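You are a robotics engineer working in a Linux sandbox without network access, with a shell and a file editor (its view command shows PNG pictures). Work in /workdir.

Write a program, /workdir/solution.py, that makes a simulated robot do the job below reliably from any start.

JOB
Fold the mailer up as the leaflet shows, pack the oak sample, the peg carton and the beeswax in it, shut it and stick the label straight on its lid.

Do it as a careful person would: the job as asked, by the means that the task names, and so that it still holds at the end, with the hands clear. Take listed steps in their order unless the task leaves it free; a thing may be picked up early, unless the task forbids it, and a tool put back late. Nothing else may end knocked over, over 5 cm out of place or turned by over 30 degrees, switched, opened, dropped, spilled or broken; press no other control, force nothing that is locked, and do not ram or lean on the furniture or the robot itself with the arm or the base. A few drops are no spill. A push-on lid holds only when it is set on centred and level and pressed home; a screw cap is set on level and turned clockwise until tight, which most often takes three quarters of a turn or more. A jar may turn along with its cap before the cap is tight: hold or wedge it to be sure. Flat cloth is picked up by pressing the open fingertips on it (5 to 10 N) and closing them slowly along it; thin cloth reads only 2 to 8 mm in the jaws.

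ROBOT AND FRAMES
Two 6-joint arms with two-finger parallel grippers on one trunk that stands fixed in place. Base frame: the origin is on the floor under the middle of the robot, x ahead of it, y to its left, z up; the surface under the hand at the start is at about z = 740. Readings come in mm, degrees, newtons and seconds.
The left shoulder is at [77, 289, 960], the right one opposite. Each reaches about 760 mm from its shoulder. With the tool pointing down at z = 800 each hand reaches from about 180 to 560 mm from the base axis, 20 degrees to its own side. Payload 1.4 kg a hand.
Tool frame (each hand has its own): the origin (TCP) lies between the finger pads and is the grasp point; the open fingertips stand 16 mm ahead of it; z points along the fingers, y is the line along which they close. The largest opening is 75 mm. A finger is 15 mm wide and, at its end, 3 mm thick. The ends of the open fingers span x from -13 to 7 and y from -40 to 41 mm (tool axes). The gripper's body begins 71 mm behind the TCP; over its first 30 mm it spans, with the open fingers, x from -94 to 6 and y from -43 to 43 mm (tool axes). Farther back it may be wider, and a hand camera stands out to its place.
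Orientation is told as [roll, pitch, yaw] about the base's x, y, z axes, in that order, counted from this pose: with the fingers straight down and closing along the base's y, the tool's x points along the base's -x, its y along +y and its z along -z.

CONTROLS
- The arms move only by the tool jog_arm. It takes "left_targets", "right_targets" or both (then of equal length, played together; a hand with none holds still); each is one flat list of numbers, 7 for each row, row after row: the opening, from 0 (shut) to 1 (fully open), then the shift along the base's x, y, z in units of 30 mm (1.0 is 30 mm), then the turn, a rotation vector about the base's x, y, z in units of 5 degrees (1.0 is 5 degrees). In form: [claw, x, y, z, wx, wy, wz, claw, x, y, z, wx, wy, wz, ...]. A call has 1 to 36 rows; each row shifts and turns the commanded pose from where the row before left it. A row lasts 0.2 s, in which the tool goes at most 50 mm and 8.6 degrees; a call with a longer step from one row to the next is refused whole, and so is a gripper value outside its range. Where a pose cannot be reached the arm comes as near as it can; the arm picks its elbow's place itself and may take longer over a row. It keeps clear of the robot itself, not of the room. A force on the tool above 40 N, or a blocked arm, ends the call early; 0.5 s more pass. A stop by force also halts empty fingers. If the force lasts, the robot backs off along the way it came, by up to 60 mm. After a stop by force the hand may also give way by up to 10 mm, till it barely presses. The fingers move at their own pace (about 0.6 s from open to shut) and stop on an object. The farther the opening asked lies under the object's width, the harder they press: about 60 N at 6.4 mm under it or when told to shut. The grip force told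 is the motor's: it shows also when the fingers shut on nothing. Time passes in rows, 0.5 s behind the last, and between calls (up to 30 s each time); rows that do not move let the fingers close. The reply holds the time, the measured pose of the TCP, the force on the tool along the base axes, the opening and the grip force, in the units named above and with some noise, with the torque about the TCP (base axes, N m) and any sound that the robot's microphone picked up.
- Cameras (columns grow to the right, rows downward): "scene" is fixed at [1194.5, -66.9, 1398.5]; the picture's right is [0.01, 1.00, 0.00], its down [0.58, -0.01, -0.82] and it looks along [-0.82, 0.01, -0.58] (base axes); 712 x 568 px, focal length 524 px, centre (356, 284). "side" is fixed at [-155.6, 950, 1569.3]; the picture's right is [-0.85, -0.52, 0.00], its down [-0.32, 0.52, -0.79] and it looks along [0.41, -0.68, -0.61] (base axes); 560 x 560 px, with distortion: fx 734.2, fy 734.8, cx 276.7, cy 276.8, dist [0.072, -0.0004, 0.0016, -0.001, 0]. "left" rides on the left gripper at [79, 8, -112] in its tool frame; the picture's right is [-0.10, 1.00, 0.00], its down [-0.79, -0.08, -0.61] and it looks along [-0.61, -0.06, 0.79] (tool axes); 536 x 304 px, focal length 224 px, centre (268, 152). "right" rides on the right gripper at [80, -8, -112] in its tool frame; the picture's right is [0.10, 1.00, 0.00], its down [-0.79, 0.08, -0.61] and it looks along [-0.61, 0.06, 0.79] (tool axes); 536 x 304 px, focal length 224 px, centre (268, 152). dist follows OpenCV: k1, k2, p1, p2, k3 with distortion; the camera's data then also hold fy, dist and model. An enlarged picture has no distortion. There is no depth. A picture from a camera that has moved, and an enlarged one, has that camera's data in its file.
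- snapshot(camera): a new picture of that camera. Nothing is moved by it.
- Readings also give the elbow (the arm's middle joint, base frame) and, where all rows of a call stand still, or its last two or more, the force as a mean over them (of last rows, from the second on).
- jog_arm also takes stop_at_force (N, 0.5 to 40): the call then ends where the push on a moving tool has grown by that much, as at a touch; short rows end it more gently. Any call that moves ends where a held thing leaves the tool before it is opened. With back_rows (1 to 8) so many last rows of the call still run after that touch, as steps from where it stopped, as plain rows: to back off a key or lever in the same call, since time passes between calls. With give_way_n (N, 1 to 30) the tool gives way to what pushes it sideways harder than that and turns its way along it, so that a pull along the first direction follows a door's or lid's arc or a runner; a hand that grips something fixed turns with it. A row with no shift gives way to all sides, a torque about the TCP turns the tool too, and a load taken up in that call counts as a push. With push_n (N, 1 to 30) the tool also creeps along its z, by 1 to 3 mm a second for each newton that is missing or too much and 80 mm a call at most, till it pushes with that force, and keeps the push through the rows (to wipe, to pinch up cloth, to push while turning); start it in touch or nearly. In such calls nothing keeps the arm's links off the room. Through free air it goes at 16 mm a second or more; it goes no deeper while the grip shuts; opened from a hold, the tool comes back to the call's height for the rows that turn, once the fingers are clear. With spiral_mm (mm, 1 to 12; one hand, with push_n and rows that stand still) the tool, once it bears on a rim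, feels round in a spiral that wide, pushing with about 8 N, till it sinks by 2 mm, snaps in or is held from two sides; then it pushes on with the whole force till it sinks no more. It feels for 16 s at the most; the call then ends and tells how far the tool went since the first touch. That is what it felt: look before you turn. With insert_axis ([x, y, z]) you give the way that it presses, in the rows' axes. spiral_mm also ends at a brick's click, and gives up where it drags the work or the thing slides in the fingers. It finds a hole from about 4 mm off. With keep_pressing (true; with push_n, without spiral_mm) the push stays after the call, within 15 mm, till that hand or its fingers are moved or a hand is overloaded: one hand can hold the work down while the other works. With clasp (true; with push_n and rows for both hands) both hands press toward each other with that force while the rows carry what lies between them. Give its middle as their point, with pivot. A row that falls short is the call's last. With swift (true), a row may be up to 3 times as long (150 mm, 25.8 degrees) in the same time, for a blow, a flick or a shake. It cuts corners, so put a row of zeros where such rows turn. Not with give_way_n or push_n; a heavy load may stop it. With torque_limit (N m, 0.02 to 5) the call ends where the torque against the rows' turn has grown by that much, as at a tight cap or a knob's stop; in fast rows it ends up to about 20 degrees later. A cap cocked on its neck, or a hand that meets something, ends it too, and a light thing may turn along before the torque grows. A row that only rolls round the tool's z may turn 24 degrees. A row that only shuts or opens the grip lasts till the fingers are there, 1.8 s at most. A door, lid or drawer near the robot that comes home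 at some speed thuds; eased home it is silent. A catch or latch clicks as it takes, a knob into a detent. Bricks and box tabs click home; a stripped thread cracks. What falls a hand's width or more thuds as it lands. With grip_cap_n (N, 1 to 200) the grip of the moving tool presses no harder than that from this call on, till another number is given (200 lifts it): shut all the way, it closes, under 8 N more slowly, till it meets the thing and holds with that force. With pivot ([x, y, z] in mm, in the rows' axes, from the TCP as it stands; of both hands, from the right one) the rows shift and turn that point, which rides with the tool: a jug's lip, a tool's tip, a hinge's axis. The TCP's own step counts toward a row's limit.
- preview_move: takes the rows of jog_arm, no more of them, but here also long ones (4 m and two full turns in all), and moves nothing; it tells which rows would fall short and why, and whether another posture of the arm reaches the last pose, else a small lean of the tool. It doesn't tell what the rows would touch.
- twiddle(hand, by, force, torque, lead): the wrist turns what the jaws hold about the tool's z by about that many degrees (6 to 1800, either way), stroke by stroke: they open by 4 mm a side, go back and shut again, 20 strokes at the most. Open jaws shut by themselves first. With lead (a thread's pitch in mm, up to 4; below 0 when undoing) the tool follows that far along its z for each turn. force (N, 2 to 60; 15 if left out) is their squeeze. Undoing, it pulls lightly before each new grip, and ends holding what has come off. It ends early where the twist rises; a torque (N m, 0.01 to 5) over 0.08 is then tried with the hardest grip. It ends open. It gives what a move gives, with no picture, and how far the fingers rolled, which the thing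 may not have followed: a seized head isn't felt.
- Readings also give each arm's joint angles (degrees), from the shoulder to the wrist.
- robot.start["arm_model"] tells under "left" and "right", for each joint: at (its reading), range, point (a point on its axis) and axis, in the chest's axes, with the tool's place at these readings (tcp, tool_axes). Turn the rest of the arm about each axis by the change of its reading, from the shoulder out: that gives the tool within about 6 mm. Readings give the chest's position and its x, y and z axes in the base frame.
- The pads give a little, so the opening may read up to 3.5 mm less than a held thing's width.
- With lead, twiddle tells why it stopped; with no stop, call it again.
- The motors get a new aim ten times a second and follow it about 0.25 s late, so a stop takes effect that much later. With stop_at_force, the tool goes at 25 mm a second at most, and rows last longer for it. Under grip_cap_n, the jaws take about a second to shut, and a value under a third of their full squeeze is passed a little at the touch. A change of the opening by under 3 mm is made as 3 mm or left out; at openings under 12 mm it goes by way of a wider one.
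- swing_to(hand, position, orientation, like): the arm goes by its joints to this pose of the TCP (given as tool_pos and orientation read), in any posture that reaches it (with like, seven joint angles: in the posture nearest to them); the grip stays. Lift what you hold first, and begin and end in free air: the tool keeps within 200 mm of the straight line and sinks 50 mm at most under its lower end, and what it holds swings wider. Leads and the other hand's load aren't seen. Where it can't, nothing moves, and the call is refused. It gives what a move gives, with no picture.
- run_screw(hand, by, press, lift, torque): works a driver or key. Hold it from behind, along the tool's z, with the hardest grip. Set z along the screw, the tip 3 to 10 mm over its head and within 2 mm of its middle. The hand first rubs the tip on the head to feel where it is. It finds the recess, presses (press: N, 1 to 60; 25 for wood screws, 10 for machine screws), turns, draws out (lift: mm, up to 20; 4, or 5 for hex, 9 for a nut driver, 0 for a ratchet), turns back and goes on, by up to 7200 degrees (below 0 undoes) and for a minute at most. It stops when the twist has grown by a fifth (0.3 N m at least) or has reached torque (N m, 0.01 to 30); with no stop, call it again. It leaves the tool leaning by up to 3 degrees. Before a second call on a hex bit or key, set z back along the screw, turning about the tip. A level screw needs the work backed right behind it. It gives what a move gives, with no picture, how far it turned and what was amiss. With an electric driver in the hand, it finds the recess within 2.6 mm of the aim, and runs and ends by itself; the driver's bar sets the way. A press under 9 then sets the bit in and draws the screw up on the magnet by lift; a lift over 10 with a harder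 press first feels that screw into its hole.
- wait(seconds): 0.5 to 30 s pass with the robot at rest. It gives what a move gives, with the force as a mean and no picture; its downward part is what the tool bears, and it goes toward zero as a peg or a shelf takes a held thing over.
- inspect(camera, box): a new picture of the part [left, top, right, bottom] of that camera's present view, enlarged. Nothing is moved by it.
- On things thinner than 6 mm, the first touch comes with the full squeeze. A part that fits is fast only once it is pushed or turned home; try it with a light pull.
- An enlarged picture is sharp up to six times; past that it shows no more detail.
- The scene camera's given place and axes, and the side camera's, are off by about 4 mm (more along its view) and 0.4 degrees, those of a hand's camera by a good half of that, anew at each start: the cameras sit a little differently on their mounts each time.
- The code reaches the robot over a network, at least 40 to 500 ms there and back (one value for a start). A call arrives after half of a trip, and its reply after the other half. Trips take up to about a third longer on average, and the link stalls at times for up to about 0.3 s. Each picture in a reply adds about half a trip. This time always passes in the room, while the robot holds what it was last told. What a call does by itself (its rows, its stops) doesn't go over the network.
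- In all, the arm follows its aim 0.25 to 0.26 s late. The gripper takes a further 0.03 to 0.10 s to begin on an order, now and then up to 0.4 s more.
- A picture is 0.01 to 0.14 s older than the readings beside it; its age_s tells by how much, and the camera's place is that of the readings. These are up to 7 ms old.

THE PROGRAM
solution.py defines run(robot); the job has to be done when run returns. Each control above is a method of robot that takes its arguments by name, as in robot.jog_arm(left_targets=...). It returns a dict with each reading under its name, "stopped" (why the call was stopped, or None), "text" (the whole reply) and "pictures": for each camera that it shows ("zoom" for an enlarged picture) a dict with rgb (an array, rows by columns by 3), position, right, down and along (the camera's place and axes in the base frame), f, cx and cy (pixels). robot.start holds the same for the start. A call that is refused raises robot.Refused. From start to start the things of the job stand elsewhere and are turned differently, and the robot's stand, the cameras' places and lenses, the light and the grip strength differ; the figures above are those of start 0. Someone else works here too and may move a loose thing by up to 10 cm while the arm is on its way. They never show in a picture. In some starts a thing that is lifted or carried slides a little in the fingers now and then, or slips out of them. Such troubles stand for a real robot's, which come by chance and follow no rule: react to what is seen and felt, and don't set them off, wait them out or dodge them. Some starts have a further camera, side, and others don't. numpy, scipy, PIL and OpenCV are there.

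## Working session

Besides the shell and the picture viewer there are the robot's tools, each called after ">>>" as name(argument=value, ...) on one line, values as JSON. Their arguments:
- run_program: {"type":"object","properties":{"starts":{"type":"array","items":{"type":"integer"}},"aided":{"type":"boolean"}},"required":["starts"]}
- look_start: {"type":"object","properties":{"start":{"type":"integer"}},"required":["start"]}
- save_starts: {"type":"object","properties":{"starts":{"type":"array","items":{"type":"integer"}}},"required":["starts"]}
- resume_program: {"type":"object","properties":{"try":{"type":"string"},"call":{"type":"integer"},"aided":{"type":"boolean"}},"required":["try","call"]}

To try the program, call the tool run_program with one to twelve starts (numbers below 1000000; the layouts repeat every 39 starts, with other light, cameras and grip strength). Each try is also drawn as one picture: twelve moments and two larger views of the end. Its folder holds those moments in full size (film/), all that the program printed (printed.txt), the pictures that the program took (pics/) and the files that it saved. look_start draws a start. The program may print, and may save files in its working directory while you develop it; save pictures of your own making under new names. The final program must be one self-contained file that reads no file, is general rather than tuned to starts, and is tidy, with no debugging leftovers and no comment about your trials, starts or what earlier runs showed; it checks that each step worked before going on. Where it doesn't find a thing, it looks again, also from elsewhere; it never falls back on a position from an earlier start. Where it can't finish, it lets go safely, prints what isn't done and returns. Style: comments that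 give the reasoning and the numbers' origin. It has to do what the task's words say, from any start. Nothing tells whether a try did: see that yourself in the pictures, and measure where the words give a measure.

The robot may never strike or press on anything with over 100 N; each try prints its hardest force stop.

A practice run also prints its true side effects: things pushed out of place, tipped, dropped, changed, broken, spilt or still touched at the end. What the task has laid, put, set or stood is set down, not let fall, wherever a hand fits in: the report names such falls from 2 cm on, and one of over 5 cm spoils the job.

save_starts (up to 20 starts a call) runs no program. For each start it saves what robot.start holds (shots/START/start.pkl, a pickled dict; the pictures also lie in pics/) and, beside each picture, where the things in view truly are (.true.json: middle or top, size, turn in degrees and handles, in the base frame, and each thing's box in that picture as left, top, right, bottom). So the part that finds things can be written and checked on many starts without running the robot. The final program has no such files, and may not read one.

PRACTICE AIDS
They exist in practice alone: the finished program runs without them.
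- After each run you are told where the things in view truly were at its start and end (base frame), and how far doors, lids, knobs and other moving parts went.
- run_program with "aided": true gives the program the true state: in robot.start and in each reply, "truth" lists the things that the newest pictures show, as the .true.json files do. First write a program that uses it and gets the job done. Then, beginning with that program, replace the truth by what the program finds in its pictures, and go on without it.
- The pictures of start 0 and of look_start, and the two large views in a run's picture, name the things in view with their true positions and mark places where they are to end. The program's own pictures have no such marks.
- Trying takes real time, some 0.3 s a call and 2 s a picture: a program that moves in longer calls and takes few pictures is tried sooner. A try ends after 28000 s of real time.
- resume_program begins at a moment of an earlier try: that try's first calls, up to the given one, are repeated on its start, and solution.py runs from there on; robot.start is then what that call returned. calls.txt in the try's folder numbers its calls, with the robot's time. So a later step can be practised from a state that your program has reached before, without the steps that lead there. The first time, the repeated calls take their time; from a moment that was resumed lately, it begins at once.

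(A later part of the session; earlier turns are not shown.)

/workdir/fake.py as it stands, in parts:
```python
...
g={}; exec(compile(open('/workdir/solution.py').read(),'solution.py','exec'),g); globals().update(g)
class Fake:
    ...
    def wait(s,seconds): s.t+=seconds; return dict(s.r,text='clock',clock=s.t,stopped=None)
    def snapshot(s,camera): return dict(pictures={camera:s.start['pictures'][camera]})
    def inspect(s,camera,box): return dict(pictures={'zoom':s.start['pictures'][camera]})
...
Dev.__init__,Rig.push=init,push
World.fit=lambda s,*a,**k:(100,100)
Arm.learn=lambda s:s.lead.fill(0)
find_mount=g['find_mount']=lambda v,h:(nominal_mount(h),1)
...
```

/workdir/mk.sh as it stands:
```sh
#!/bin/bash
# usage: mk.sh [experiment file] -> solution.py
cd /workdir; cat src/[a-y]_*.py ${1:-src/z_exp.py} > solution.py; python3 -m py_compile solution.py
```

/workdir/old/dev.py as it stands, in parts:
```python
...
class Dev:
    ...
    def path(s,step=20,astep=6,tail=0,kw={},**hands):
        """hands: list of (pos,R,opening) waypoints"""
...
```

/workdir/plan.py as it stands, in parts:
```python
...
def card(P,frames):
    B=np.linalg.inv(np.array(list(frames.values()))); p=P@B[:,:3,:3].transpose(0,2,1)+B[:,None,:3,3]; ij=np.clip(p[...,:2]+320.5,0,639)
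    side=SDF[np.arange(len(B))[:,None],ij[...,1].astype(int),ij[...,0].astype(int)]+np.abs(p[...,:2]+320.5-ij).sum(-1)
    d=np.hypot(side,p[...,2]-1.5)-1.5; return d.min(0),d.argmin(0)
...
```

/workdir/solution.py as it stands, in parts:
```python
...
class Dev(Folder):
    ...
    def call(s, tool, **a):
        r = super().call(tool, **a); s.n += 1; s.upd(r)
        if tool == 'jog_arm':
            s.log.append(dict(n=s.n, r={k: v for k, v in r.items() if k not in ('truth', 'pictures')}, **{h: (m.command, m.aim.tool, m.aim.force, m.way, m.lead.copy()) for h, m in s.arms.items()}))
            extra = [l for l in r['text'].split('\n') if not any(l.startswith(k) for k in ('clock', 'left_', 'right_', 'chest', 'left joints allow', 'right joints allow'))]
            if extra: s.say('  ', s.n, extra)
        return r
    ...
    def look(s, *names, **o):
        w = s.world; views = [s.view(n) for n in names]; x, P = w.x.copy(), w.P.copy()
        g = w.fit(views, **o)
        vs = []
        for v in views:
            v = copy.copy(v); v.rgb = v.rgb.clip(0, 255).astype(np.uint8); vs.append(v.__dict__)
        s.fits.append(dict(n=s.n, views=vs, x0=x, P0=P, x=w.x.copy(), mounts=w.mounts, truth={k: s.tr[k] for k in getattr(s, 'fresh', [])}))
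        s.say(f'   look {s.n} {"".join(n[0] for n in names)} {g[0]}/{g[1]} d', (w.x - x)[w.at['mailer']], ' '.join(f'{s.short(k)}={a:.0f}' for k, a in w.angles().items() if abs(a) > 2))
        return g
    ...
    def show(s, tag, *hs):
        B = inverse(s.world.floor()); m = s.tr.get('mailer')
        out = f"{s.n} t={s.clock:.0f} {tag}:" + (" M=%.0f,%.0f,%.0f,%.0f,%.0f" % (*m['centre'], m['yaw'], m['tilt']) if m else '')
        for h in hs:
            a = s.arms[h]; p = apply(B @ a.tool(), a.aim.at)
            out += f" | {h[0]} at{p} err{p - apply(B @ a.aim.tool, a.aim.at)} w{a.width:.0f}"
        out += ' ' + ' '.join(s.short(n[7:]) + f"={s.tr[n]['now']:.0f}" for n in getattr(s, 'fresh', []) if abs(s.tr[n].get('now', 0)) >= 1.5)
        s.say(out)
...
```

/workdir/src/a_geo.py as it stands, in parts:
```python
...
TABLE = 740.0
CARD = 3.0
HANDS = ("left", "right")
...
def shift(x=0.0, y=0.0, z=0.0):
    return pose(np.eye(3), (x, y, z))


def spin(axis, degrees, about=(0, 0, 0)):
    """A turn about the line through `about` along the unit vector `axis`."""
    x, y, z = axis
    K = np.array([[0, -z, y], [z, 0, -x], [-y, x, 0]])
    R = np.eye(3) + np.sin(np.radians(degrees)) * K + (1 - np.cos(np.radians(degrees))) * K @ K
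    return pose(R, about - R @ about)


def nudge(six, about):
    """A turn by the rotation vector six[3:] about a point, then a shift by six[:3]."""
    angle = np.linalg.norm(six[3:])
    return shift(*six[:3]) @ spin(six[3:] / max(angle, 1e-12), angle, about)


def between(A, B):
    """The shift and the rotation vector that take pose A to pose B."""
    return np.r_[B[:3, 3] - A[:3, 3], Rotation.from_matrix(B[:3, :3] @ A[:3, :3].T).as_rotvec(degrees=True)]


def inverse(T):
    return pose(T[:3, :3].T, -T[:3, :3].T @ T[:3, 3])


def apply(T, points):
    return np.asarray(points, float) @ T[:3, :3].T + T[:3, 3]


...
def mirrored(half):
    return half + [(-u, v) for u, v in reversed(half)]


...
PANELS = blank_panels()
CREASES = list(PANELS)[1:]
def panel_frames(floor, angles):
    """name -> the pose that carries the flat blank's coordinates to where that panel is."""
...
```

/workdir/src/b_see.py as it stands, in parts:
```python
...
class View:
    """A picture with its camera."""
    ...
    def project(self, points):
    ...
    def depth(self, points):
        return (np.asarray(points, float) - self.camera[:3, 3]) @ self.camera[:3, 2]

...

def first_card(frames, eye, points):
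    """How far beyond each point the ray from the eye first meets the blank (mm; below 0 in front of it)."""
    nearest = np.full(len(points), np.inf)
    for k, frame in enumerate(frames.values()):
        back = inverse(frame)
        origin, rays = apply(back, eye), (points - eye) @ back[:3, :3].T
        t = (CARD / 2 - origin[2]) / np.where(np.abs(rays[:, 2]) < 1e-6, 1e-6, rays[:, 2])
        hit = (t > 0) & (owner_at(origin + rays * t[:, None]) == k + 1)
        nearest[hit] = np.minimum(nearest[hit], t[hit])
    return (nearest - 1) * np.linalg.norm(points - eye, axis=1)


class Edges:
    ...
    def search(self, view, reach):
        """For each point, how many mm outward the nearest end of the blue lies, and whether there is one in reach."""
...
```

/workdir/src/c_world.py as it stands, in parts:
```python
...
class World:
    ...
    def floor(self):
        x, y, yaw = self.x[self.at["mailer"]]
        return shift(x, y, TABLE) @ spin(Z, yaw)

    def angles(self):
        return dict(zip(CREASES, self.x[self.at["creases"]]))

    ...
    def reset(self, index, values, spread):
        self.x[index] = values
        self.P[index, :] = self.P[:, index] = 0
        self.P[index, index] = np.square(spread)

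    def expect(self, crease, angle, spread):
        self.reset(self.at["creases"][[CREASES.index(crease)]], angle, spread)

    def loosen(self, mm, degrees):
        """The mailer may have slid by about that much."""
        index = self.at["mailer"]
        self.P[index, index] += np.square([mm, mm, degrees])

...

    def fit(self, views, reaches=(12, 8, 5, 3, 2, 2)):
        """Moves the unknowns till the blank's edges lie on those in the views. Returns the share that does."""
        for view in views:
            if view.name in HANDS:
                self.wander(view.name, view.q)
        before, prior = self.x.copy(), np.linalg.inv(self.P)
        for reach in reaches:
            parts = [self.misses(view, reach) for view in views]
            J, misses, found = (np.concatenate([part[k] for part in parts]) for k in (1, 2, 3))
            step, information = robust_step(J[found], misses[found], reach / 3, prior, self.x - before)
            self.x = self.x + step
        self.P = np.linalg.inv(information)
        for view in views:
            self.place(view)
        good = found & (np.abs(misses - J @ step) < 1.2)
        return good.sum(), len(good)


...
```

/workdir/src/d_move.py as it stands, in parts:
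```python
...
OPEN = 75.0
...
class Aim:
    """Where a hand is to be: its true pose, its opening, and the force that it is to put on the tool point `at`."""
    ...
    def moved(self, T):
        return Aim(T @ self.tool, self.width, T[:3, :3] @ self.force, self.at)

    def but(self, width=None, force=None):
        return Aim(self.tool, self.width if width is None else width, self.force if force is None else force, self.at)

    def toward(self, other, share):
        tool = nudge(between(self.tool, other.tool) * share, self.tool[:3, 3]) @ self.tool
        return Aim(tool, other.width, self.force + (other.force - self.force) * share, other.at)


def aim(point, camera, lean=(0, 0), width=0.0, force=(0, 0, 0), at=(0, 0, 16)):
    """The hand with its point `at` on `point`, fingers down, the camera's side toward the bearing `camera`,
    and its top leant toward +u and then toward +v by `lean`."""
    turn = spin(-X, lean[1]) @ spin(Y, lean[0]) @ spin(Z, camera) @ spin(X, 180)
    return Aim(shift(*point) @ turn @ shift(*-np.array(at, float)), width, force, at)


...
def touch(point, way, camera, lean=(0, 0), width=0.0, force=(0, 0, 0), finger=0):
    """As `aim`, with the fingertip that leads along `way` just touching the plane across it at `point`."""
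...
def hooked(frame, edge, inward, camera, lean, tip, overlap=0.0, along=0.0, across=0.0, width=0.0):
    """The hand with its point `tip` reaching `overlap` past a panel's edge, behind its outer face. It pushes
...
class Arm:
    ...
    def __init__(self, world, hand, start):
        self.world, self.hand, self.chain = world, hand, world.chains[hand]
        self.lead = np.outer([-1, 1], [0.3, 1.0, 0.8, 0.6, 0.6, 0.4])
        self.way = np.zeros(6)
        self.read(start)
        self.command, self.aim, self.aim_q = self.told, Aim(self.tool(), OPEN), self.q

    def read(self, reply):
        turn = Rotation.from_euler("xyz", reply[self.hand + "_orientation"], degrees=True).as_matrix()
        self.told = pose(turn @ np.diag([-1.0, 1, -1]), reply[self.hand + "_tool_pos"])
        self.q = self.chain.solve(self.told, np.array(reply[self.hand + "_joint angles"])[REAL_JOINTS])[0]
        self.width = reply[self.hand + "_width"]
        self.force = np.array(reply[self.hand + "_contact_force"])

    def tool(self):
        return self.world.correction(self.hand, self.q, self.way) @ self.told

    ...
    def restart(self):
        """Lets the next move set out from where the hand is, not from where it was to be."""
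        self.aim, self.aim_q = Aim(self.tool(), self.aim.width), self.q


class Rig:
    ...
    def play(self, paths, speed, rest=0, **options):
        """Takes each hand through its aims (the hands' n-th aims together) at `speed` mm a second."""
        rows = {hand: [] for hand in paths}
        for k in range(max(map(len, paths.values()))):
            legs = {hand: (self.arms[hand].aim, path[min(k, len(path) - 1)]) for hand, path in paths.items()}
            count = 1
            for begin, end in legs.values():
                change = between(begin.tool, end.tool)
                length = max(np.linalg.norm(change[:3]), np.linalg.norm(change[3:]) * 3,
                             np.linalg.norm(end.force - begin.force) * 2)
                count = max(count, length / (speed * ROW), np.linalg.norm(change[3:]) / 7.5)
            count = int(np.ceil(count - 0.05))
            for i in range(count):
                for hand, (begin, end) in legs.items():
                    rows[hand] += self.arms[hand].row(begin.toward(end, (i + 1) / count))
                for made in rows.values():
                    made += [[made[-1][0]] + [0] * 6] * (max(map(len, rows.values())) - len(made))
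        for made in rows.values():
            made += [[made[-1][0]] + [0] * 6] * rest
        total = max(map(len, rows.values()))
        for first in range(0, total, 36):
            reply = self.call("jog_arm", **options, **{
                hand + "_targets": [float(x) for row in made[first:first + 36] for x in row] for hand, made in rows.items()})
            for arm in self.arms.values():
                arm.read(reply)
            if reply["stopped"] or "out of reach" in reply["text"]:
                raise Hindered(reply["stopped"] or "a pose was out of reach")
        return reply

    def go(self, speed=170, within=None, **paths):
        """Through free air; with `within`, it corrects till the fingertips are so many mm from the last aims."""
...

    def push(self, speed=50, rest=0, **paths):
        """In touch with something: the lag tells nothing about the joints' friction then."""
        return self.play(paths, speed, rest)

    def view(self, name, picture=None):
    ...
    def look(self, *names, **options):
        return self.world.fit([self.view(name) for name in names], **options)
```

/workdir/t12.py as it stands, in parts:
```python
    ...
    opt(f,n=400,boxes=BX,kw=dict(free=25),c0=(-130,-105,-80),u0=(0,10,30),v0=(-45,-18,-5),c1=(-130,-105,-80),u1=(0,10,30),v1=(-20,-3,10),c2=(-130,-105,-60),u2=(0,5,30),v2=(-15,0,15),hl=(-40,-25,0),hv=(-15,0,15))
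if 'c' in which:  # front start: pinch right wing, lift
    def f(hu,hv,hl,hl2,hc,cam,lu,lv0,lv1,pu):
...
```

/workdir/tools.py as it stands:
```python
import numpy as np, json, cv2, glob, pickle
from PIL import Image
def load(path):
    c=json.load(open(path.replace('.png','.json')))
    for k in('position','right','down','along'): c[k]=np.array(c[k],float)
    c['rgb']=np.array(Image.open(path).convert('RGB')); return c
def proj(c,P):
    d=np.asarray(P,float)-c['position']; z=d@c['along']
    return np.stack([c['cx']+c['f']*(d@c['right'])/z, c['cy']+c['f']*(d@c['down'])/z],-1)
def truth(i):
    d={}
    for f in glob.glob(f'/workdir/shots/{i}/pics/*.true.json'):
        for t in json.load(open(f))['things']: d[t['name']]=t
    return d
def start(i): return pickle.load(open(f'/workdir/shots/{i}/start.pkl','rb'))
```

```bash
cd /workdir; mkdir -p ckpt; python3 - <<'EOF'
import re
p='src/b_see.py'; s=open(p).read()
s=s.replace('''def first_card(frames''','''def card_votes(view):
    """At half size: 1 where a view shows blue card, -1 where it shows wood, 0 where the robot may be in the way."""
    red, _, blue = cv2.resize(view.rgb, None, fx=0.5, fy=0.5, interpolation=cv2.INTER_AREA).transpose(2, 0, 1)
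    return (blue > 1.45 * red + 3).astype(np.float32) - (red > 1.2 * blue + 3)


def silhouette(view, frames, shape):
    """The half-size pixels that the blank covers."""
    mask = np.zeros(shape, np.uint8)
    for name, frame in frames.items():
        corners = apply(frame, PANELS[name][3])
        if view.depth(corners).min() > 10:
            cv2.fillPoly(mask, [np.round(view.project(corners) * 4 - 2).astype(np.int32)], 1, shift=3)
    return mask


def first_card(frames''')
open(p,'w').write(s)
p='src/c_world.py'; s=open(p).read()
s=s.replace('''    def fit(self''','''    def search(self, views, choices):
        """Tries each unknown's values (index -> values) in turn, and keeps those whose silhouette covers most card."""
        votes = [card_votes(view) for view in views]

        def score(index, value):
            self.x[index] = value
            frames = self.frames()
            return sum(cv2.mean(vote * silhouette(view, frames, vote.shape))[0] for view, vote in zip(views, votes))

        for index, values in list(choices.items()) * min(len(choices), 3):
            # Of values that look alike, the one that was expected wins.
            values = sorted([self.x[index], *values], key=lambda value: abs(value - self.x[index]))
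            self.x[index] = values[int(np.argmax([score(index, value) - 2e-6 * k for k, value in enumerate(values)]))]

    def fit(self''')
s=s.replace('''    def expect(self, crease, angle, spread):
        self.reset(self.at["creases"][[CREASES.index(crease)]], angle, spread)
''','''    def index(self, crease):
        return self.at["creases"][CREASES.index(crease)]

    def expect(self, crease, angle, spread):
        self.reset([self.index(crease)], angle, spread)
''')
open(p,'w').write(s)
p='src/d_move.py'; s=open(p).read()
s=s.replace('''    def toward(self''','''    def mirrored(self):
        flip = np.diag([-1.0, 1, 1, 1]) @ self.tool @ np.diag([1.0, -1, 1, 1])
        return Aim(flip, self.width, self.force * (-1, 1, 1), self.at * (1, -1, 1))

    def toward(self''')
s=s.replace('''            if reply["stopped"] or "out of reach" in reply["text"]:
                raise''','''            if reply["stopped"] or "out of reach" in reply["text"]:
                for hand in paths:
                    self.arms[hand].command, self.arms[hand].adrift = self.arms[hand].told, True
                    self.arms[hand].restart()
                raise''')
s=s.replace('''        self.way = np.zeros(6)
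''','''        self.way, self.adrift = np.zeros(6), False
''')
s=s.replace('''    def push(self''','''    def anchor(self, hand):
        """A stop leaves the commanded pose unknown; in free air, a swing to where the hand is sets it anew."""
        arm = self.arms[hand]
        turn = Rotation.from_matrix(arm.told[:3, :3] @ np.diag([-1.0, 1, -1])).as_euler("xyz", degrees=True)
        arm.command, arm.adrift = arm.told, False
        arm.read(self.call("swing_to", hand=hand, position=arm.told[:3, 3].tolist(), orientation=turn.tolist()))

    def push(self''')
open(p,'w').write(s)
EOF
cat > src/e_fold.py <<'EOF'


# ---------------------------------------------------------------- folding

def hinge(crease, angle):
    _, at, axis, _ = PANELS[crease]
    return spin(axis, angle, at)


def steps(first, last, size=14):
    return np.linspace(first, last, int(abs(last - first) / size) + 2)


def blend(x, knots, *rows):
    """Each row's value at x, of values told at the knots."""
    return [np.interp(x, knots, row) for row in rows]


OTHER = {"left": "right", "right": "left"}
NOTHING = np.zeros(3)
STRAIGHT_EDGE = (7, 0, 16.3)
WING_INWARD = np.array([-0.34, -0.94, 0])
PARKED = aim((200, -10, 100), 0, (20, 0), OPEN)


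def wing_edge(u):
    return u, 214.5 + (141 - u) * 0.363


class Folder(Rig):
    """The moves that fold the mailer. All are told in its frame, as for the right hand; the left mirrors them."""

    def placed(self, hand, aims):
        return [(a.mirrored() if hand == "left" else a).moved(self.world.floor()) for a in aims]

    def own(self, hand):
        """The hand's last aim, as the moves tell it."""
        last = self.arms[hand].aim.moved(inverse(self.world.floor()))
        return last.mirrored() if hand == "left" else last

    def angle(self, crease):
        return self.world.angles()[crease]

    def move(self, hand, *aims, **options):
        self.go(**options, **{hand: self.placed(hand, aims)})

    def press(self, hand, *aims, speed=50, rest=0):
        return self.push(speed, rest, **{hand: self.placed(hand, aims)})

    def park(self, *hands):
        paths = {}
        for hand in hands:
            now = self.own(hand).but(force=NOTHING)
            height = apply(now.tool, now.at)[2]
            paths[hand] = self.placed(hand, [now.moved(shift(z=max(100 - height, 0))), PARKED])
        self.go(**paths)
        for hand in hands:
            if self.arms[hand].adrift:
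                self.anchor(hand)

    def survey(self, slid=3, cameras=HANDS, **ranges):
        """Looks how the mailer lies; `ranges` tell between which angles the creases that were worked on may be."""
        world, views = self.world, [self.view(name) for name in cameras]
        ranges = {crease.replace("_", " "): span for crease, span in ranges.items()}
        choices = {world.index(crease): steps(*span, 2.5) for crease, span in ranges.items()}
        if slid > 5:
            choices.update({index: world.x[index] + np.linspace(-1, 1, 15) * reach
                            for index, reach in zip(world.at["mailer"], (slid, slid, slid / 3))})
        world.search(views, choices)
        for crease in ranges:
            world.expect(crease, self.angle(crease), 4)
        world.loosen(slid, slid / 3)
        return world.fit(views)

    def hold(self, hand, spot, lean, width, force, camera=0):
        """Presses the mailer on the table with the fingertips."""
        down = touch((*spot, CARD), -Z, camera, lean, width)
        self.move(hand, down.moved(shift(z=95)), down.moved(shift(z=6)))
        self.press(hand, down, down.but(force=-force * Z), speed=70)

    def let_go(self, hand):
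        self.press(hand, self.own(hand).but(force=NOTHING), speed=100)
        self.park(hand)

    def slide(self, hand, goal):
        """Drags the mailer by its floor; the fingertips grip card better than the table does."""
        self.hold(hand, (0, -8), (20, -10), OPEN, 6, -20)
        arm = self.arms[hand]
        grip = inverse(self.world.floor()) @ arm.tool()
        pressing = arm.aim.moved(inverse(self.world.floor()))
        command = goal
        for _ in range(3):
            self.push(110, 1, **{hand: [pressing.moved(command)]})
            reached = arm.tool() @ inverse(grip)
            x, y, yaw = *apply(arm.tool(), pressing.at)[:2], np.degrees(np.arctan2(reached[1, 0], reached[0, 0]))
            reached = shift(x, y, TABLE) @ spin(Z, yaw) @ shift(*-apply(grip, pressing.at)[:2])
            miss = between(reached, goal) * (1, 1, 0, 0, 0, 1)
            self.show(f"slid {miss}", hand)
            if np.linalg.norm(miss[:2]) < 6 and abs(miss[5]) < 2.5:
                break
            command = nudge(miss, command[:3, 3]) @ command
        self.world.reset(self.world.at["mailer"], [*reached[:2, 3], yaw], [6, 6, 2])
        self.push(110, **{hand: [pressing.moved(self.world.floor())]})
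        self.let_go(hand)
        self.survey(20)

    def raise_back(self, hand):
        """Lifts the flat lid by a wing's edge, and so creases the back wall.

        A fingertip on the table meets only the 3 mm of the edge, and soon jumps over it. So one finger lifts the
        edge by a little while the hand rolls, and the other, whose tip is then well below the card, takes over."""
        width = 36

        def at_edge(angle, u, camera, lean, tip, along, across):
            frame = hinge("back", angle)
            force = frame[:3, :3] @ (along * WING_INWARD + across * Z)
            return aim(NOTHING, camera, lean, width, at=tip).moved(
                shift(*apply(frame, (*wing_edge(u), 0))) @ spin(Z, -110)).but(force=force)

        def first(angle, along=0.0, across=0.0):
            lean = (9 + angle, np.interp(angle, (0, 2, 6), (2, 0, -15)))
            return at_edge(angle, 132, -7, lean, (7, -width / 2 - 2, 16.3), along, across)

        def second(angle, along, across=1.5):
            over, roll, camera = blend(angle, (6, 20, 80), (15, 12, 22), (-15, -15, 18), (7, 7, 7))
            return at_edge(angle, 94, camera, (over, roll), (7, width / 2 + 2, 5), along, across)

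        self.hold(OTHER[hand], (10, -12), (26, 0), 36, 22)
        clear = first(0).moved(shift(*-3 * WING_INWARD))
        self.move(hand, clear.moved(shift(z=95)), clear.moved(shift(z=5)), within=1)
        self.survey(1)
        self.press(hand, clear.but(force=-3 * Z), speed=30, rest=1)
        self.press(hand, first(0, 3.5, -3), speed=30, rest=1); self.show("edge", hand)
        self.press(hand, first(2, 3.5, 0.4), first(6, 3.5, 1), speed=25, rest=1); self.show("first", hand)
        self.press(hand, second(6, 3.5, 1), speed=25, rest=1); self.show("second", hand)
        self.press(hand, second(12, 6), second(18, 6), second(25, 6), speed=30); self.show("25", hand)
        self.press(hand, *[second(a, np.interp(a, (30, 80), (6, 2))) for a in (35, 50, 65, 80)], speed=70); self.show("80", hand)
        self.press(hand, *[second(a, 0, 0) for a in (80, 65, 50, 35, 22)], second(22, 0, 0).moved(shift(10, 20, 0)), speed=120)
        self.park(hand)
        self.let_go(OTHER[hand])
        self.survey(back=(0, 50), lid=(-6, 12))

    def fold_back(self, hand, top):
        """Presses the back wall over to `top` degrees by the wing's edge."""
        def pushing(angle, along=0.0, across=1.0):
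            lean = blend(angle, (28, 95, 172), (10, 11, 6), (-25, -7, 0))
            return hooked(hinge("back", angle), wing_edge(110), WING_INWARD, -103, lean, STRAIGHT_EDGE, 14, along, across)

        rest = self.angle("back") + 0.6 * self.angle("lid")
        near = pushing(rest, 0, 0).moved(shift(2, 8, 0))
        self.move(hand, near.moved(shift(60, 0, 40)), near.moved(shift(z=35)), near)
        self.press(hand, *[pushing(a, np.interp(a, (35, 80), (2.5, 0))) for a in steps(rest, top)], speed=110, rest=1); self.show("pressed", hand)
        self.press(hand, *[pushing(a, 0, 0) for a in steps(top, 70)], pushing(70, 0, 0).moved(shift(90, 0, 0)), speed=170)
        self.park(hand)
        self.survey(back=(40, 100), lid=(-8, 12))

    def start_front(self, hand):
        """Holds the flat front wall down and lifts the rest by a wing, which creases the front wall."""
        frames = panel_frames(np.eye(4), {"back": self.angle("back"), "lid": self.angle("lid")})
        u, v = wing_edge(122)

        def pinch(front, width, frame=None):
            if frame is None:
                frame = panel_frames(spin(X, front, (0, -59, CARD / 2)), {"back": 90 - front})["right wing"]
            return aim(apply(frame, (u - 8, v - 20, CARD / 2)), 0, (33, 0), width)

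        self.hold(OTHER[hand], (33, -108), (21, 0), 0, 22)
        around = pinch(0, 50, frames["right wing"])
        self.move(hand, around.moved(shift(60, 0, 40)), around.moved(shift(25, 0, 35)), around)
        self.press(hand, around.but(0), rest=4); self.show("pinched", hand)
        self.press(hand, *[pinch(a, 0).but(force=(0, 0, 3 * min(a / 10, 1))) for a in steps(0, 64)], speed=90, rest=1); self.show("lifted", hand)
        self.press(hand, *[pinch(a, 0) for a in steps(64, 8)], speed=120); self.show("lowered", hand)
        self.press(hand, pinch(8, 50), rest=2)
        self.move(hand, pinch(8, 50).moved(shift(25, 0, 35)), pinch(8, 50).moved(shift(70, 0, 35)))
        self.park(hand)
        self.let_go(OTHER[hand])
        self.survey(8, front=(0, 50), back=(50, 100), lid=(-10, 10))

    def fold_front(self, hand, top):
        def pushing(angle, along=0.0, across=3.0):
            lean = blend(angle, (28, 95), (3, 6), (-10, -14))
            return hooked(hinge("front", angle), (36, -127.5), Y, 0, lean, (0, 0, 16.3), 14, along, across)

        rest = self.angle("front")
        near = pushing(rest, 0, 0).moved(shift(0, -12, 0))
        self.move(hand, near.moved(shift(z=80)), near)
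        self.press(hand, *[pushing(a, np.interp(a, (35, 80), (3, 0)), np.interp(a, (rest, rest + 45), (0.5, 3.5)))
                           for a in steps(rest, top)], speed=60, rest=1); self.show("pressed", hand)
        self.press(hand, *[pushing(a, 0, 0) for a in steps(top, 65)], speed=120)
        self.park(hand)
        self.survey(front=(40, 100))
EOF
cat > src/y_dev.py <<'EOF'


import pickle, os, copy, time, traceback, glob, re
np.set_printoptions(precision=1, suppress=True, linewidth=200)
FAKE = os.environ.get('V'); NUMBER = int(FAKE or re.findall(r'start(\d+)', os.getcwd())[-1])
class Stub:
    def __init__(s, robot, start): s.robot, s.start = robot, start
    def __getattr__(s, k): return getattr(s.robot, k)
TOP = globals().get('Packer', Folder)
class Dev(TOP):
    def __init__(s, robot):
        s.n = 0; s.tr = {}; s.fits = []; s.out = open('log.txt', 'a'); s.clock = 0; s.done = None; s.fresh = []; c = None; now = robot.start
        if now['clock'] > 1:
            f = min(glob.glob(f'/workdir/ckpt/{NUMBER}_*.pkl'), key=lambda f: (round(abs(float(f[:-4].split('_')[-1]) - now['clock']), 1), -os.path.getmtime(f)))
            c = pickle.load(open(f, 'rb')); robot = Stub(robot, c['start']); s.say('resumed', f, now['clock'])
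        s.upd(robot.start); s.cams = {k: View(v) for k, v in robot.start['pictures'].items() if k not in HANDS}
        super().__init__(robot)
        if c:
            s.__dict__.update(c['dev']); s.world.__dict__.update(c['world'])
            for h, a in s.arms.items():
                a.__dict__.update(c[h]); a.aim = Aim(**c[h + 'aim']); a.read(now)
        fit = s.world.fit
        def logged(views, *a, **o):
            w = s.world; x, P = w.x.copy(), w.P.copy(); g = fit(views, *a, **o); vs = []
            for v in views:
                v = copy.copy(v); v.rgb = v.rgb.clip(0, 255).astype(np.uint8); vs.append(v.__dict__)
            s.fits.append(dict(n=s.n, views=vs, x0=x, P0=P, x=w.x.copy(), mounts=w.mounts, truth={k: s.tr[k] for k in s.fresh}))
            if s.done: s.say(f'   look {s.n} {g[0]}/{g[1]}', w.x[w.at['mailer']], ' '.join(f'{s.short(k)}={a:.0f}' for k, a in w.angles().items() if abs(a) > 1.5), '|', s.state())
            return g
        s.world.fit = logged
    def checkpoint(s, name):
        s.done = name
        if FAKE: return
        s.call('wait', seconds=0.5)
        c = dict(start=s.robot.start, dev={k: v for k, v in s.__dict__.items() if k in ('n', 'tr', 'done') + KEEP}, world={k: v for k, v in s.world.__dict__.items() if k not in ('chains', 'fit')})
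        for h, a in s.arms.items(): c[h] = {k: v for k, v in a.__dict__.items() if k not in ('world', 'chain', 'aim')}; c[h + 'aim'] = a.aim.__dict__
        pickle.dump(c, open(f'/workdir/ckpt/{NUMBER}_{name}_{s.clock}.pkl', 'wb')); s.say(f'== {name} done at call {s.n} t={s.clock:.0f}')
    def upd(s, r):
        for t in r.get('truth', []): s.tr[t['name']] = t
        if 'truth' in r: s.fresh = [t['name'] for t in r['truth']]
        s.clock = r.get('clock', s.clock)
    def call(s, tool, **a):
        r = super().call(tool, **a); s.n += 1; s.upd(r)
        if tool in ('jog_arm', 'swing_to', 'wait'):
            extra = [l for l in r['text'].split('\n') if not any(l.startswith(k) for k in ('clock', 'left_', 'right_', 'chest', 'left joints allow', 'right joints allow', 'stops so far'))]
            if extra: s.say('  ', s.n, extra)
        return r
    def say(s, *a): print(*a, file=s.out, flush=True)
    def short(s, k): return ''.join(w[0] for w in k.split()) if ' ' in k else k[:2]
    def now(s, k, default=0): return s.tr.get('mailer ' + k, {}).get('now', default)
    def zoom(s, name, P, half):
        v = s.cams[name]; p = v.project(P); h = half * v.f[0] / v.depth(P)
        return s.call('inspect', camera=name, box=[int(p[0] - h), int(p[1] - h), int(p[0] + h), int(p[1] + h)])
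    def peek(s, half=200):
        for n in s.cams: s.zoom(n, s.world.floor()[:3, 3] + (0, 0, 50), half)
    def state(s):
        m = s.tr.get('mailer')
        return ("M=%.0f,%.0f,%.0f,%.0f,%.0f " % (*m['centre'], m['yaw'], m['tilt']) if 'mailer' in s.fresh else '') + ' '.join(s.short(n[7:]) + f"={s.tr[n]['now']:.0f}" for n in s.fresh if abs(s.tr[n].get('now', 0)) >= 1.5)
    def show(s, tag, *hs):
        B = inverse(s.world.floor()); out = f"{s.n} t={s.clock:.0f} {tag}:"
        for h in hs:
            a = s.arms[h]; p = apply(B @ a.tool(), a.aim.at)
            out += f" {h[0]} {np.round(p).astype(int)} err{np.round(p - apply(B @ a.aim.tool, a.aim.at)).astype(int)} w{a.width:.0f}"
        s.say(out, s.state())
    def save(s):
        pickle.dump(dict(start={k: v for k, v in s.robot.start.items() if k != 'pictures'}, fits=s.fits), open('log.pkl', 'wb'))
KEEP = ()
def run(robot):
    d = Dev(robot); todo = stages(d); names = [n for n, _ in todo]
    try:
        for name, step in todo[names.index(d.done) + 1 if d.done else 0:]:
            step(); d.checkpoint(name)
    except Exception: print(traceback.format_exc())
    d.save()
def calibrate(d):
    w = d.world; m = d.tr['mailer']; w.reset(w.at['mailer'], [*m['centre'][:2], m['yaw']], [1, 1, .5])
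    for h in HANDS: w.fit([d.view(h, d.robot.start['pictures'][h])], (30, 30, 20, 20, 12, 8, 5, 3, 2, 2))
    B = shift(*w.floor()[:3, 3]) @ spin(Z, -90)
    for (u, v, z), cam, lean in (((140, 20, 130), -80, (0, 0)), ((130, -30, 90), -40, (25, -12)), ((130, 20, 100), 0, (5, 0)), ((120, 0, 70), 0, (25, 0))):
        d.go(left=[aim((-u, v, z), -180 - cam, (-lean[0], lean[1]), OPEN).moved(B)], right=[aim((u, v, z), cam, lean, OPEN).moved(B)])
        d.look('left', 'right', reaches=(20, 12, 8, 5, 3, 2, 2))
    d.park(*HANDS)
def place(x, y, yaw): return shift(x, y, TABLE) @ spin(Z, yaw)
EOF
cat > src/z_exp.py <<'EOF'
def stages(d):
    def fake(**k):
        if FAKE:
            for c, a in k.items(): d.world.expect(c.replace('_', ' '), a, 1)
    return [('cal', lambda: calibrate(d)),
            ('p1', lambda: d.slide('left', place(325, -25, -100))),
            ('raise', lambda: (d.raise_back('right'), fake(back=28))),
            ('p2', lambda: d.slide('left', place(380, 0, -90))),
            ('back', lambda: (d.hold('left', (203, 0), (30, 0), OPEN, 25), d.fold_back('right', 165), fake(back=85), d.let_go('left'))),
            ('start', lambda: (d.start_front('right'), fake(front=28))),
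            ('front', lambda: (d.hold('left', (203, 0), (30, 0), OPEN, 25), d.fold_front('right', 165), fake(front=85), d.let_go('left'), d.peek())),
            ]
EOF
python3 - <<'EOF'
s=open('/workdir/fake.py').read()
s=s.replace("World.fit=lambda s,*a,**k:(100,100)","World.fit=lambda s,*a,**k:(100,100)\nWorld.search=lambda s,*a,**k:None")
open('/workdir/fake.py','w').write(s)
EOF
cat > lg.sh <<'EOF'
#!/bin/bash
# short view of a run's log
for d in /workdir/runs/$1_*; do echo "== $(basename $d)"; sed -E 's/ +/ /g; s/\[ /[/g; s/\.0([],])/\1/g' $d/log.txt | cut -c1-${2:-220}; grep -A30 Traceback $d/printed.txt | tail -3 | cut -c1-250; done
EOF
./mk.sh; V=7 python3 fake.py 7
```

```text
start 7 cpu 2.7 73 t=123 pressed: r [ 40 -10  
   31 ['right joint 1 j4 [ 20.  74.  29.  87. 105.  39.]'] < 31 t=40 25
   33 ['right joint -1 j4 [ 16.  79.  14.  88. 108.  38.]'] < 41 t=60 slid [ 0.1 -1.   0.   0.   0.   0. ]
   34 ['right joint -27 j4 [ 16.  70.  24.  86. 109.  37.]'] < 41 t=60 slid [ 0.1 -1.   0.   0.   0.   0. ]
```

```bash
cd /workdir; python3 - <<'EOF'
p='src/e_fold.py'; s=open(p).read()
s=s.replace("(15, 12, 22), (-15, -15, 18)","(15, 17, 24), (-15, -15, 18)")
s=s.replace("for a in (80, 65, 50, 35, 22)], second(22, 0, 0).moved(shift(10, 20, 0)), speed=120)","for a in (80, 65, 50, 38)], second(38, 0, 0).moved(shift(45, 14, -22)), speed=120)")
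open(p,'w').write(s)
EOF
sed -i 's/place(325, -25, -100)/place(315, -25, -103)/' src/z_exp.py; ./mk.sh; V=7 python3 fake.py 7 28
```

```text
start 7 cpu 2.5 73 t=123 pressed: r [ 40 -10  
start 28 cpu 2.5 73 t=122 pressed: r [ 40 -10  
   19 ['gap 26 (0.7) #2 finger-finger'] < 28 t=31 edge
```

>>> run_program(starts=[7,28], aided=true)

```text
start 7: the program ran to its end; ended at 30 s after 27 calls; force stops 0; side effects: care box is still touched; picture: runs/027_start7/film.png
truly, at the start (base frame, mm): mailer middle [366.0, -20.0, 741.0], turned -87.0 degrees; oak sample middle [531.0, 375.0, 748.0], turned -112.0 degrees; mailer inside top [370.0, -19.0, 743.0], turned -87.0 degrees; peg carton middle [423.0, 370.0, 748.0], turned -75.0 degrees; beeswax middle [318.0, 352.0, 748.0], turned 148.0 degrees; label middle [393.0, -336.0, 815.0], turned -83.0 degrees; mailer front wall middle [273.0, -24.0, 741.0], turned to 0.0 degrees (shut 90.0, open 0.0); mailer left inner wall middle [357.0, 183.0, 741.0], turned to 0.0 degrees (shut 90.0, open 0.0); mailer right front ear middle [279.0, -140.0, 741.0], turned to -0.0 degrees (shut 90.0, open 0.0); mailer left wall top middle [359.0, 146.0, 741.0], turned to 0.0 degrees (shut 90.0, open 0.0); mailer left front ear middle [269.0, 93.0, 741.0], turned to -0.0 degrees (shut 90.0, open 0.0); mailer left outer wall middle [360.0, 108.0, 741.0], turned to -0.0 degrees (shut 90.0, open 0.0); mailer right outer wall middle [371.0, -147.0, 741.0], turned to -0.0 degrees (shut 90.0, open 0.0); mailer right wall top middle [373.0, -185.0, 741.0], turned to 0.0 degrees (shut 90.0, open 0.0); mailer back wall middle [459.0, -16.0, 741.0], turned to -0.0 degrees (shut 90.0, open 0.0); mailer left back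 ear middle [453.0, 101.0, 741.0], turned to 0.0 degrees (shut 90.0, open 0.0)
truly, at the end (base frame, mm): mailer middle [341.0, -17.0, 741.0], turned -89.0 degrees; oak sample middle [531.0, 375.0, 748.0], turned -112.0 degrees; mailer inside top [345.0, -17.0, 743.0], turned -89.0 degrees; peg carton middle [423.0, 370.0, 748.0], turned -75.0 degrees; beeswax middle [318.0, 352.0, 748.0], turned 148.0 degrees; label middle [393.0, -336.0, 815.0], turned -83.0 degrees; mailer front wall middle [248.0, -18.0, 742.0], turned to 0.0 degrees (shut 90.0, open 0.0); mailer left outer wall middle [339.0, 111.0, 742.0], turned to 0.0 degrees (shut 90.0, open 0.0); mailer back wall middle [435.0, -15.0, 741.0], turned to -0.0 degrees (shut 90.0, open 0.0); mailer right lid wing middle [529.0, -121.0, 742.0], turned to 0.0 degrees (shut 90.0, open 0.0); mailer left front ear middle [247.0, 98.0, 742.0], turned to 0.0 degrees (shut 90.0, open 0.0); mailer left back ear middle [431.0, 101.0, 742.0], turned to 0.0 degrees (shut 90.0, open 0.0); mailer left wall top middle [338.0, 149.0, 742.0], turned to -0.0 degrees (shut 90.0, open 0.0); mailer right outer wall middle [343.0, -145.0, 742.0], turned to 0.0 degrees (shut 90.0, open 0.0); mailer right front ear middle [251.0, -135.0, 742.0], turned to 0.0 degrees (shut 90.0, open 0.0); mailer right back ear middle [435.0, -131.0, 742.0], turned to 0.0 degrees (shut 90.0, open 0.0)
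truly, parts that move: mailer front wall turns from 90 (shut) to 0 (open) degrees: 0 at the start, 0 to 0 on the way, 0 at the end; mailer left inner wall turns from 90 (shut) to 0 (open) degrees: 0 at the start, 0 to 0 on the way, -0 at the end; mailer right front ear turns from 90 (shut) to 0 (open) degrees: -0 at the start, -0 to -0 on the way, 0 at the end; mailer left wall top turns from 90 (shut) to 0 (open) degrees: 0 at the start, 0 to 0 on the way, -0 at the end; mailer left front ear turns from 90 (shut) to 0 (open) degrees: -0 at the start, -0 to -0 on the way, 0 at the end; mailer left outer wall turns from 90 (shut) to 0 (open) degrees: -0 at the start, -0 to -0 on the way, 0 at the end; mailer right outer wall turns from 90 (shut) to 0 (open) degrees: -0 at the start, -0 to -0 on the way, 0 at the end; mailer right wall top turns from 90 (shut) to 0 (open) degrees: 0 at the start, 0 to 0 on the way, 0 at the end
Traceback (most recent call last):
  File "solution.py", line 1031, in run
    step(); d.checkpoint(name)
    ~~~~^^
  File "solution.py", line 1049, in <lambda>
    ('raise', lambda: (d.raise_back('right'), fake(back=28))),
                       ~~~~~~~~~~~~^^^^^^^^^
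  File "solution.py", line 898, in raise_back
    self.move(hand, clear.moved(shift(z=95)), clear.moved(shift(z=5)), within=1)
    ~~~~~~~~~^^^^^^^^^^^^^^^^^^^^^^^^^^^^^^^^^^^^^^^^^^^^^^^^^^^^^^^^^^^^^^^^^^^
  File "solution.py", line 813, in move
    self.go(**options, **{hand: self.placed(hand, aims)})
    ~~~~~~~^^^^^^^^^^^^^^^^^^^^^^^^^^^^^^^^^^^^^^^^^^^^^^
  File "solution.py", line 739, in go
    self.play(paths, speed, rest=1 if within else 0)
    ~~~~~~~~~^^^^^^^^^^^^^^^^^^^^^^^^^^^^^^^^^^^^^^^
  File "solution.py", line 731, in play
    raise Hindered(reply["stopped"] or "a pose was out of reach")
<run_path>.Hindered: a pose was out of reach

start 28: the program ran to its end; ended at 43 s after 36 calls; force stops 0; side effects: care box is still touched; care box right dust is still touched; picture: runs/027_start28/film.png
truly, at the start (base frame, mm): mailer middle [347.0, 0.0, 741.0], turned -96.0 degrees; oak sample middle [306.0, 309.0, 748.0], turned 99.0 degrees; mailer inside top [351.0, 0.0, 743.0], turned -96.0 degrees; peg carton middle [489.0, 365.0, 748.0], turned 147.0 degrees; beeswax middle [277.0, 187.0, 748.0], turned -63.0 degrees; label middle [475.0, -380.0, 815.0], turned -98.0 degrees; mailer right front ear middle [243.0, -106.0, 741.0], turned to -0.0 degrees (shut 90.0, open 0.0); mailer front wall middle [254.0, 10.0, 741.0], turned to 0.0 degrees (shut 90.0, open 0.0); mailer right outer wall middle [334.0, -127.0, 741.0], turned to -0.0 degrees (shut 90.0, open 0.0); mailer right wall top middle [330.0, -165.0, 741.0], turned to 0.0 degrees (shut 90.0, open 0.0); mailer left front ear middle [267.0, 125.0, 741.0], turned to -0.0 degrees (shut 90.0, open 0.0); mailer right inner wall middle [326.0, -202.0, 741.0],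 turned to 0.0 degrees (shut 90.0, open 0.0); mailer left wall top middle [364.0, 165.0, 741.0], turned to 0.0 degrees (shut 90.0, open 0.0); mailer left inner wall middle [367.0, 202.0, 741.0], turned to 0.0 degrees (shut 90.0, open 0.0); mailer left outer wall middle [360.0, 127.0, 741.0], turned to -0.0 degrees (shut 90.0, open 0.0); mailer right back ear middle [427.0, -125.0, 741.0], turned to 0.0 degrees (shut 90.0, open 0.0)
truly, at the end (base frame, mm): mailer middle [335.0, -7.0, 741.0], turned -96.0 degrees; oak sample middle [306.0, 309.0, 748.0], turned 99.0 degrees; mailer inside top [339.0, -7.0, 743.0], turned -96.0 degrees; peg carton middle [489.0, 365.0, 748.0], turned 147.0 degrees; beeswax middle [273.0, 187.0, 748.0], turned -65.0 degrees; label middle [475.0, -380.0, 815.0], turned -98.0 degrees; mailer right lid wing middle [508.0, -133.0, 752.0], turned to 5.6 degrees (shut 90.0, open 0.0); mailer front wall middle [242.0, 3.0, 741.0], turned to 0.0 degrees (shut 90.0, open 0.0); mailer left outer wall middle [348.0, 121.0, 741.0], turned to 0.0 degrees (shut 90.0, open 0.0); mailer back wall middle [428.0, -16.0, 743.0], turned to 2.7 degrees (shut 90.0, open 0.0); mailer tuck flap middle [607.0, -35.0, 756.0], turned to 0.0 degrees (shut 90.0, open 0.0); mailer left front ear middle [255.0, 118.0, 742.0], turned to 0.0 degrees (shut 90.0, open 0.0); mailer lid middle [519.0, -26.0, 749.0], turned to 1.8 degrees (shut 90.0, open 0.0); mailer right back ear middle [415.0, -132.0, 743.0], turned to 0.0 degrees (shut 90.0, open 0.0); mailer left back ear middle [439.0, 99.0, 743.0], turned to 0.0 degrees (shut 90.0, open 0.0); mailer left wall top middle [352.0, 158.0, 742.0], turned to 0.0 degrees (shut 90.0, open 0.0)
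truly, parts that move: mailer right front ear turns from 90 (shut) to 0 (open) degrees: -0 at the start, -0 to -0 on the way, 0 at the end; mailer front wall turns from 90 (shut) to 0 (open) degrees: 0 at the start, 0 to 0 on the way, 0 at the end; mailer right outer wall turns from 90 (shut) to 0 (open) degrees: -0 at the start, -0 to -0 on the way, 0 at the end; mailer right wall top turns from 90 (shut) to 0 (open) degrees: 0 at the start, 0 to 0 on the way, 0 at the end; mailer left front ear turns from 90 (shut) to 0 (open) degrees: -0 at the start, -0 to -0 on the way, 0 at the end; mailer right inner wall turns from 90 (shut) to 0 (open) degrees: 0 at the start, 0 to 0 on the way, 0 at the end; mailer left wall top turns from 90 (shut) to 0 (open) degrees: 0 at the start, 0 to 0 on the way, 0 at the end; mailer left inner wall turns from 90 (shut) to 0 (open) degrees: 0 at the start, 0 to 0 on the way, 0 at the end
Traceback (most recent call last):
  File "solution.py", line 1031, in run
    step(); d.checkpoint(name)
    ~~~~^^
  File "solution.py", line 1049, in <lambda>
    ('raise', lambda: (d.raise_back('right'), fake(back=28))),
                       ~~~~~~~~~~~~^^^^^^^^^
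  File "solution.py", line 903, in raise_back
    self.press(hand, second(6, 3.5, 1), speed=25, rest=1); self.show("second", hand)
    ~~~~~~~~~~^^^^^^^^^^^^^^^^^^^^^^^^^^^^^^^^^^^^^^^^^^^
  File "solution.py", line 816, in press
    return self.push(speed, rest, **{hand: self.placed(hand, aims)})
           ~~~~~~~~~^^^^^^^^^^^^^^^^^^^^^^^^^^^^^^^^^^^^^^^^^^^^^^^^
  File "solution.py", line 756, in push
    return self.play(paths, speed, rest)
           ~~~~~~~~~^^^^^^^^^^^^^^^^^^^^
  File "solution.py", line 731, in play
    raise Hindered(reply["stopped"] or "a pose was out of reach")
<run_path>.Hindered: a pose was out of reach
```

```bash
cd /workdir; ./lg.sh 027
```

```text
== 027_start28
== cal done at call 14 t=12
17 t=17 slid [-6.7 -6.3 0. 0. 0. -0.8]: l [20 -33 9] err[-7 4 2] w75 M=338,-5,741,-96,0 
18 t=18 slid [-2. -3.1 0. 0. 0. -0.2]: l [24 -38 10] err[-10 5 2] w75 M=335,-7,742,-96,0 
 look 23 467/640 [335.4 -7.1 -96. ] | M=335,-7,741,-96,0 
== p1 done at call 24 t=24
 look 32 85/212 [335.4 -7. -95.9] | M=335,-7,741,-96,0 
34 t=38 edge: r [133 215 0] err[1 -3 0] w36 M=335,-7,741,-96,0 
35 t=42 first: r [134 212 13] err[2 -5 -3] w36 M=335,-7,741,-96,0 rlw=6 bw=2 li=2
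 36 ["right hand out of reach, approached as far as the arm can: row 2 (row 2: the arm can't take that pose from this posture; short by 3.0 mm and 2.0 degrees)"]
    raise Hindered(reply["stopped"] or "a pose was out of reach")
<run_path>.Hindered: a pose was out of reach

== 027_start7
== cal done at call 14 t=11
17 t=16 slid [-14.1 5.1 0. 0. 0. -0.8]: l [4 -47 8] err[3 12 1] w75 M=348,-19,742,-89,0 
18 t=16 slid [0.8 0.3 0. 0. 0. 0.3]: l [-2 -62 8] err[3 11 0] w75 M=341,-16,742,-89,0 
 look 23 551/658 [341.2 -17. -88.7] | M=341,-17,742,-89,0 
== p1 done at call 24 t=22
 27 ["right hand out of reach, approached as far as the arm can: row 15 (row 15: the arm can't take that pose from this posture; short by 3.0 mm and 1.0 degrees)"]
    raise Hindered(reply["stopped"] or "a pose was out of reach")
<run_path>.Hindered: a pose was out of reach
```

```bash
cd /workdir; cp src/z_exp.py old/stages027.py; cat > src/z_exp.py <<'EOF'
def stages(d):
    def test():
        w = d.world; h = 'left'; arm = d.arms[h]
        def M(): m = d.tr['mailer']; return np.array([*m['centre'][:2], m['yaw']])
        def H(): T = arm.tool(); return np.array([*apply(T, (0, 0, 16))[:2], np.degrees(np.arctan2(T[1, 0], T[0, 0]))])
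        for lean, force, speed in ((20, 6, 40), (20, 12, 40), (20, 12, 120), (0, 12, 40), (-12, 12, 40), (20, 22, 40)):
            w.reset(w.at['mailer'], M(), [1, 1, .5])
            down = touch((10, 0, CARD), -Z, 0, (lean, 0), OPEN)
            d.move(h, down.moved(shift(z=20)), down.moved(shift(z=5))); d.press(h, down, down.but(force=-force * Z), rest=1)
            out = f'{lean} {force} {speed}: '
            for T in (shift(0, -50, 0), np.eye(4), shift(-40, 0, 0), np.eye(4), spin(Z, 15), np.eye(4)):
                m, g = M(), H(); d.press(h, down.but(force=-force * Z).moved(T), speed=speed, rest=1); dm, dh = M() - m, H() - g
                out += f'{np.linalg.norm(dm[:2]):.0f}/{np.linalg.norm(dh[:2]):.0f},{dm[2]:.0f}/{(dh[2] + 180) % 360 - 180:.0f}  '
            d.say(out); d.press(h, down); d.move(h, down.moved(shift(z=20)))
    return [('cal', lambda: calibrate(d)), ('t', test)]
EOF
./mk.sh; V=7 python3 fake.py 7
```

```text
Traceback (most recent call last):
  File "/workdir/fake.py", line 48, in <module>
    print('start',i,'cpu',round(time.time()-t,1),[l for l in L if ' t=' in l][-1][:30])
                                                 ~~~~~~~~~~~~~~~~~~~~~~~~~~~~^^^^
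IndexError: list index out of range
```

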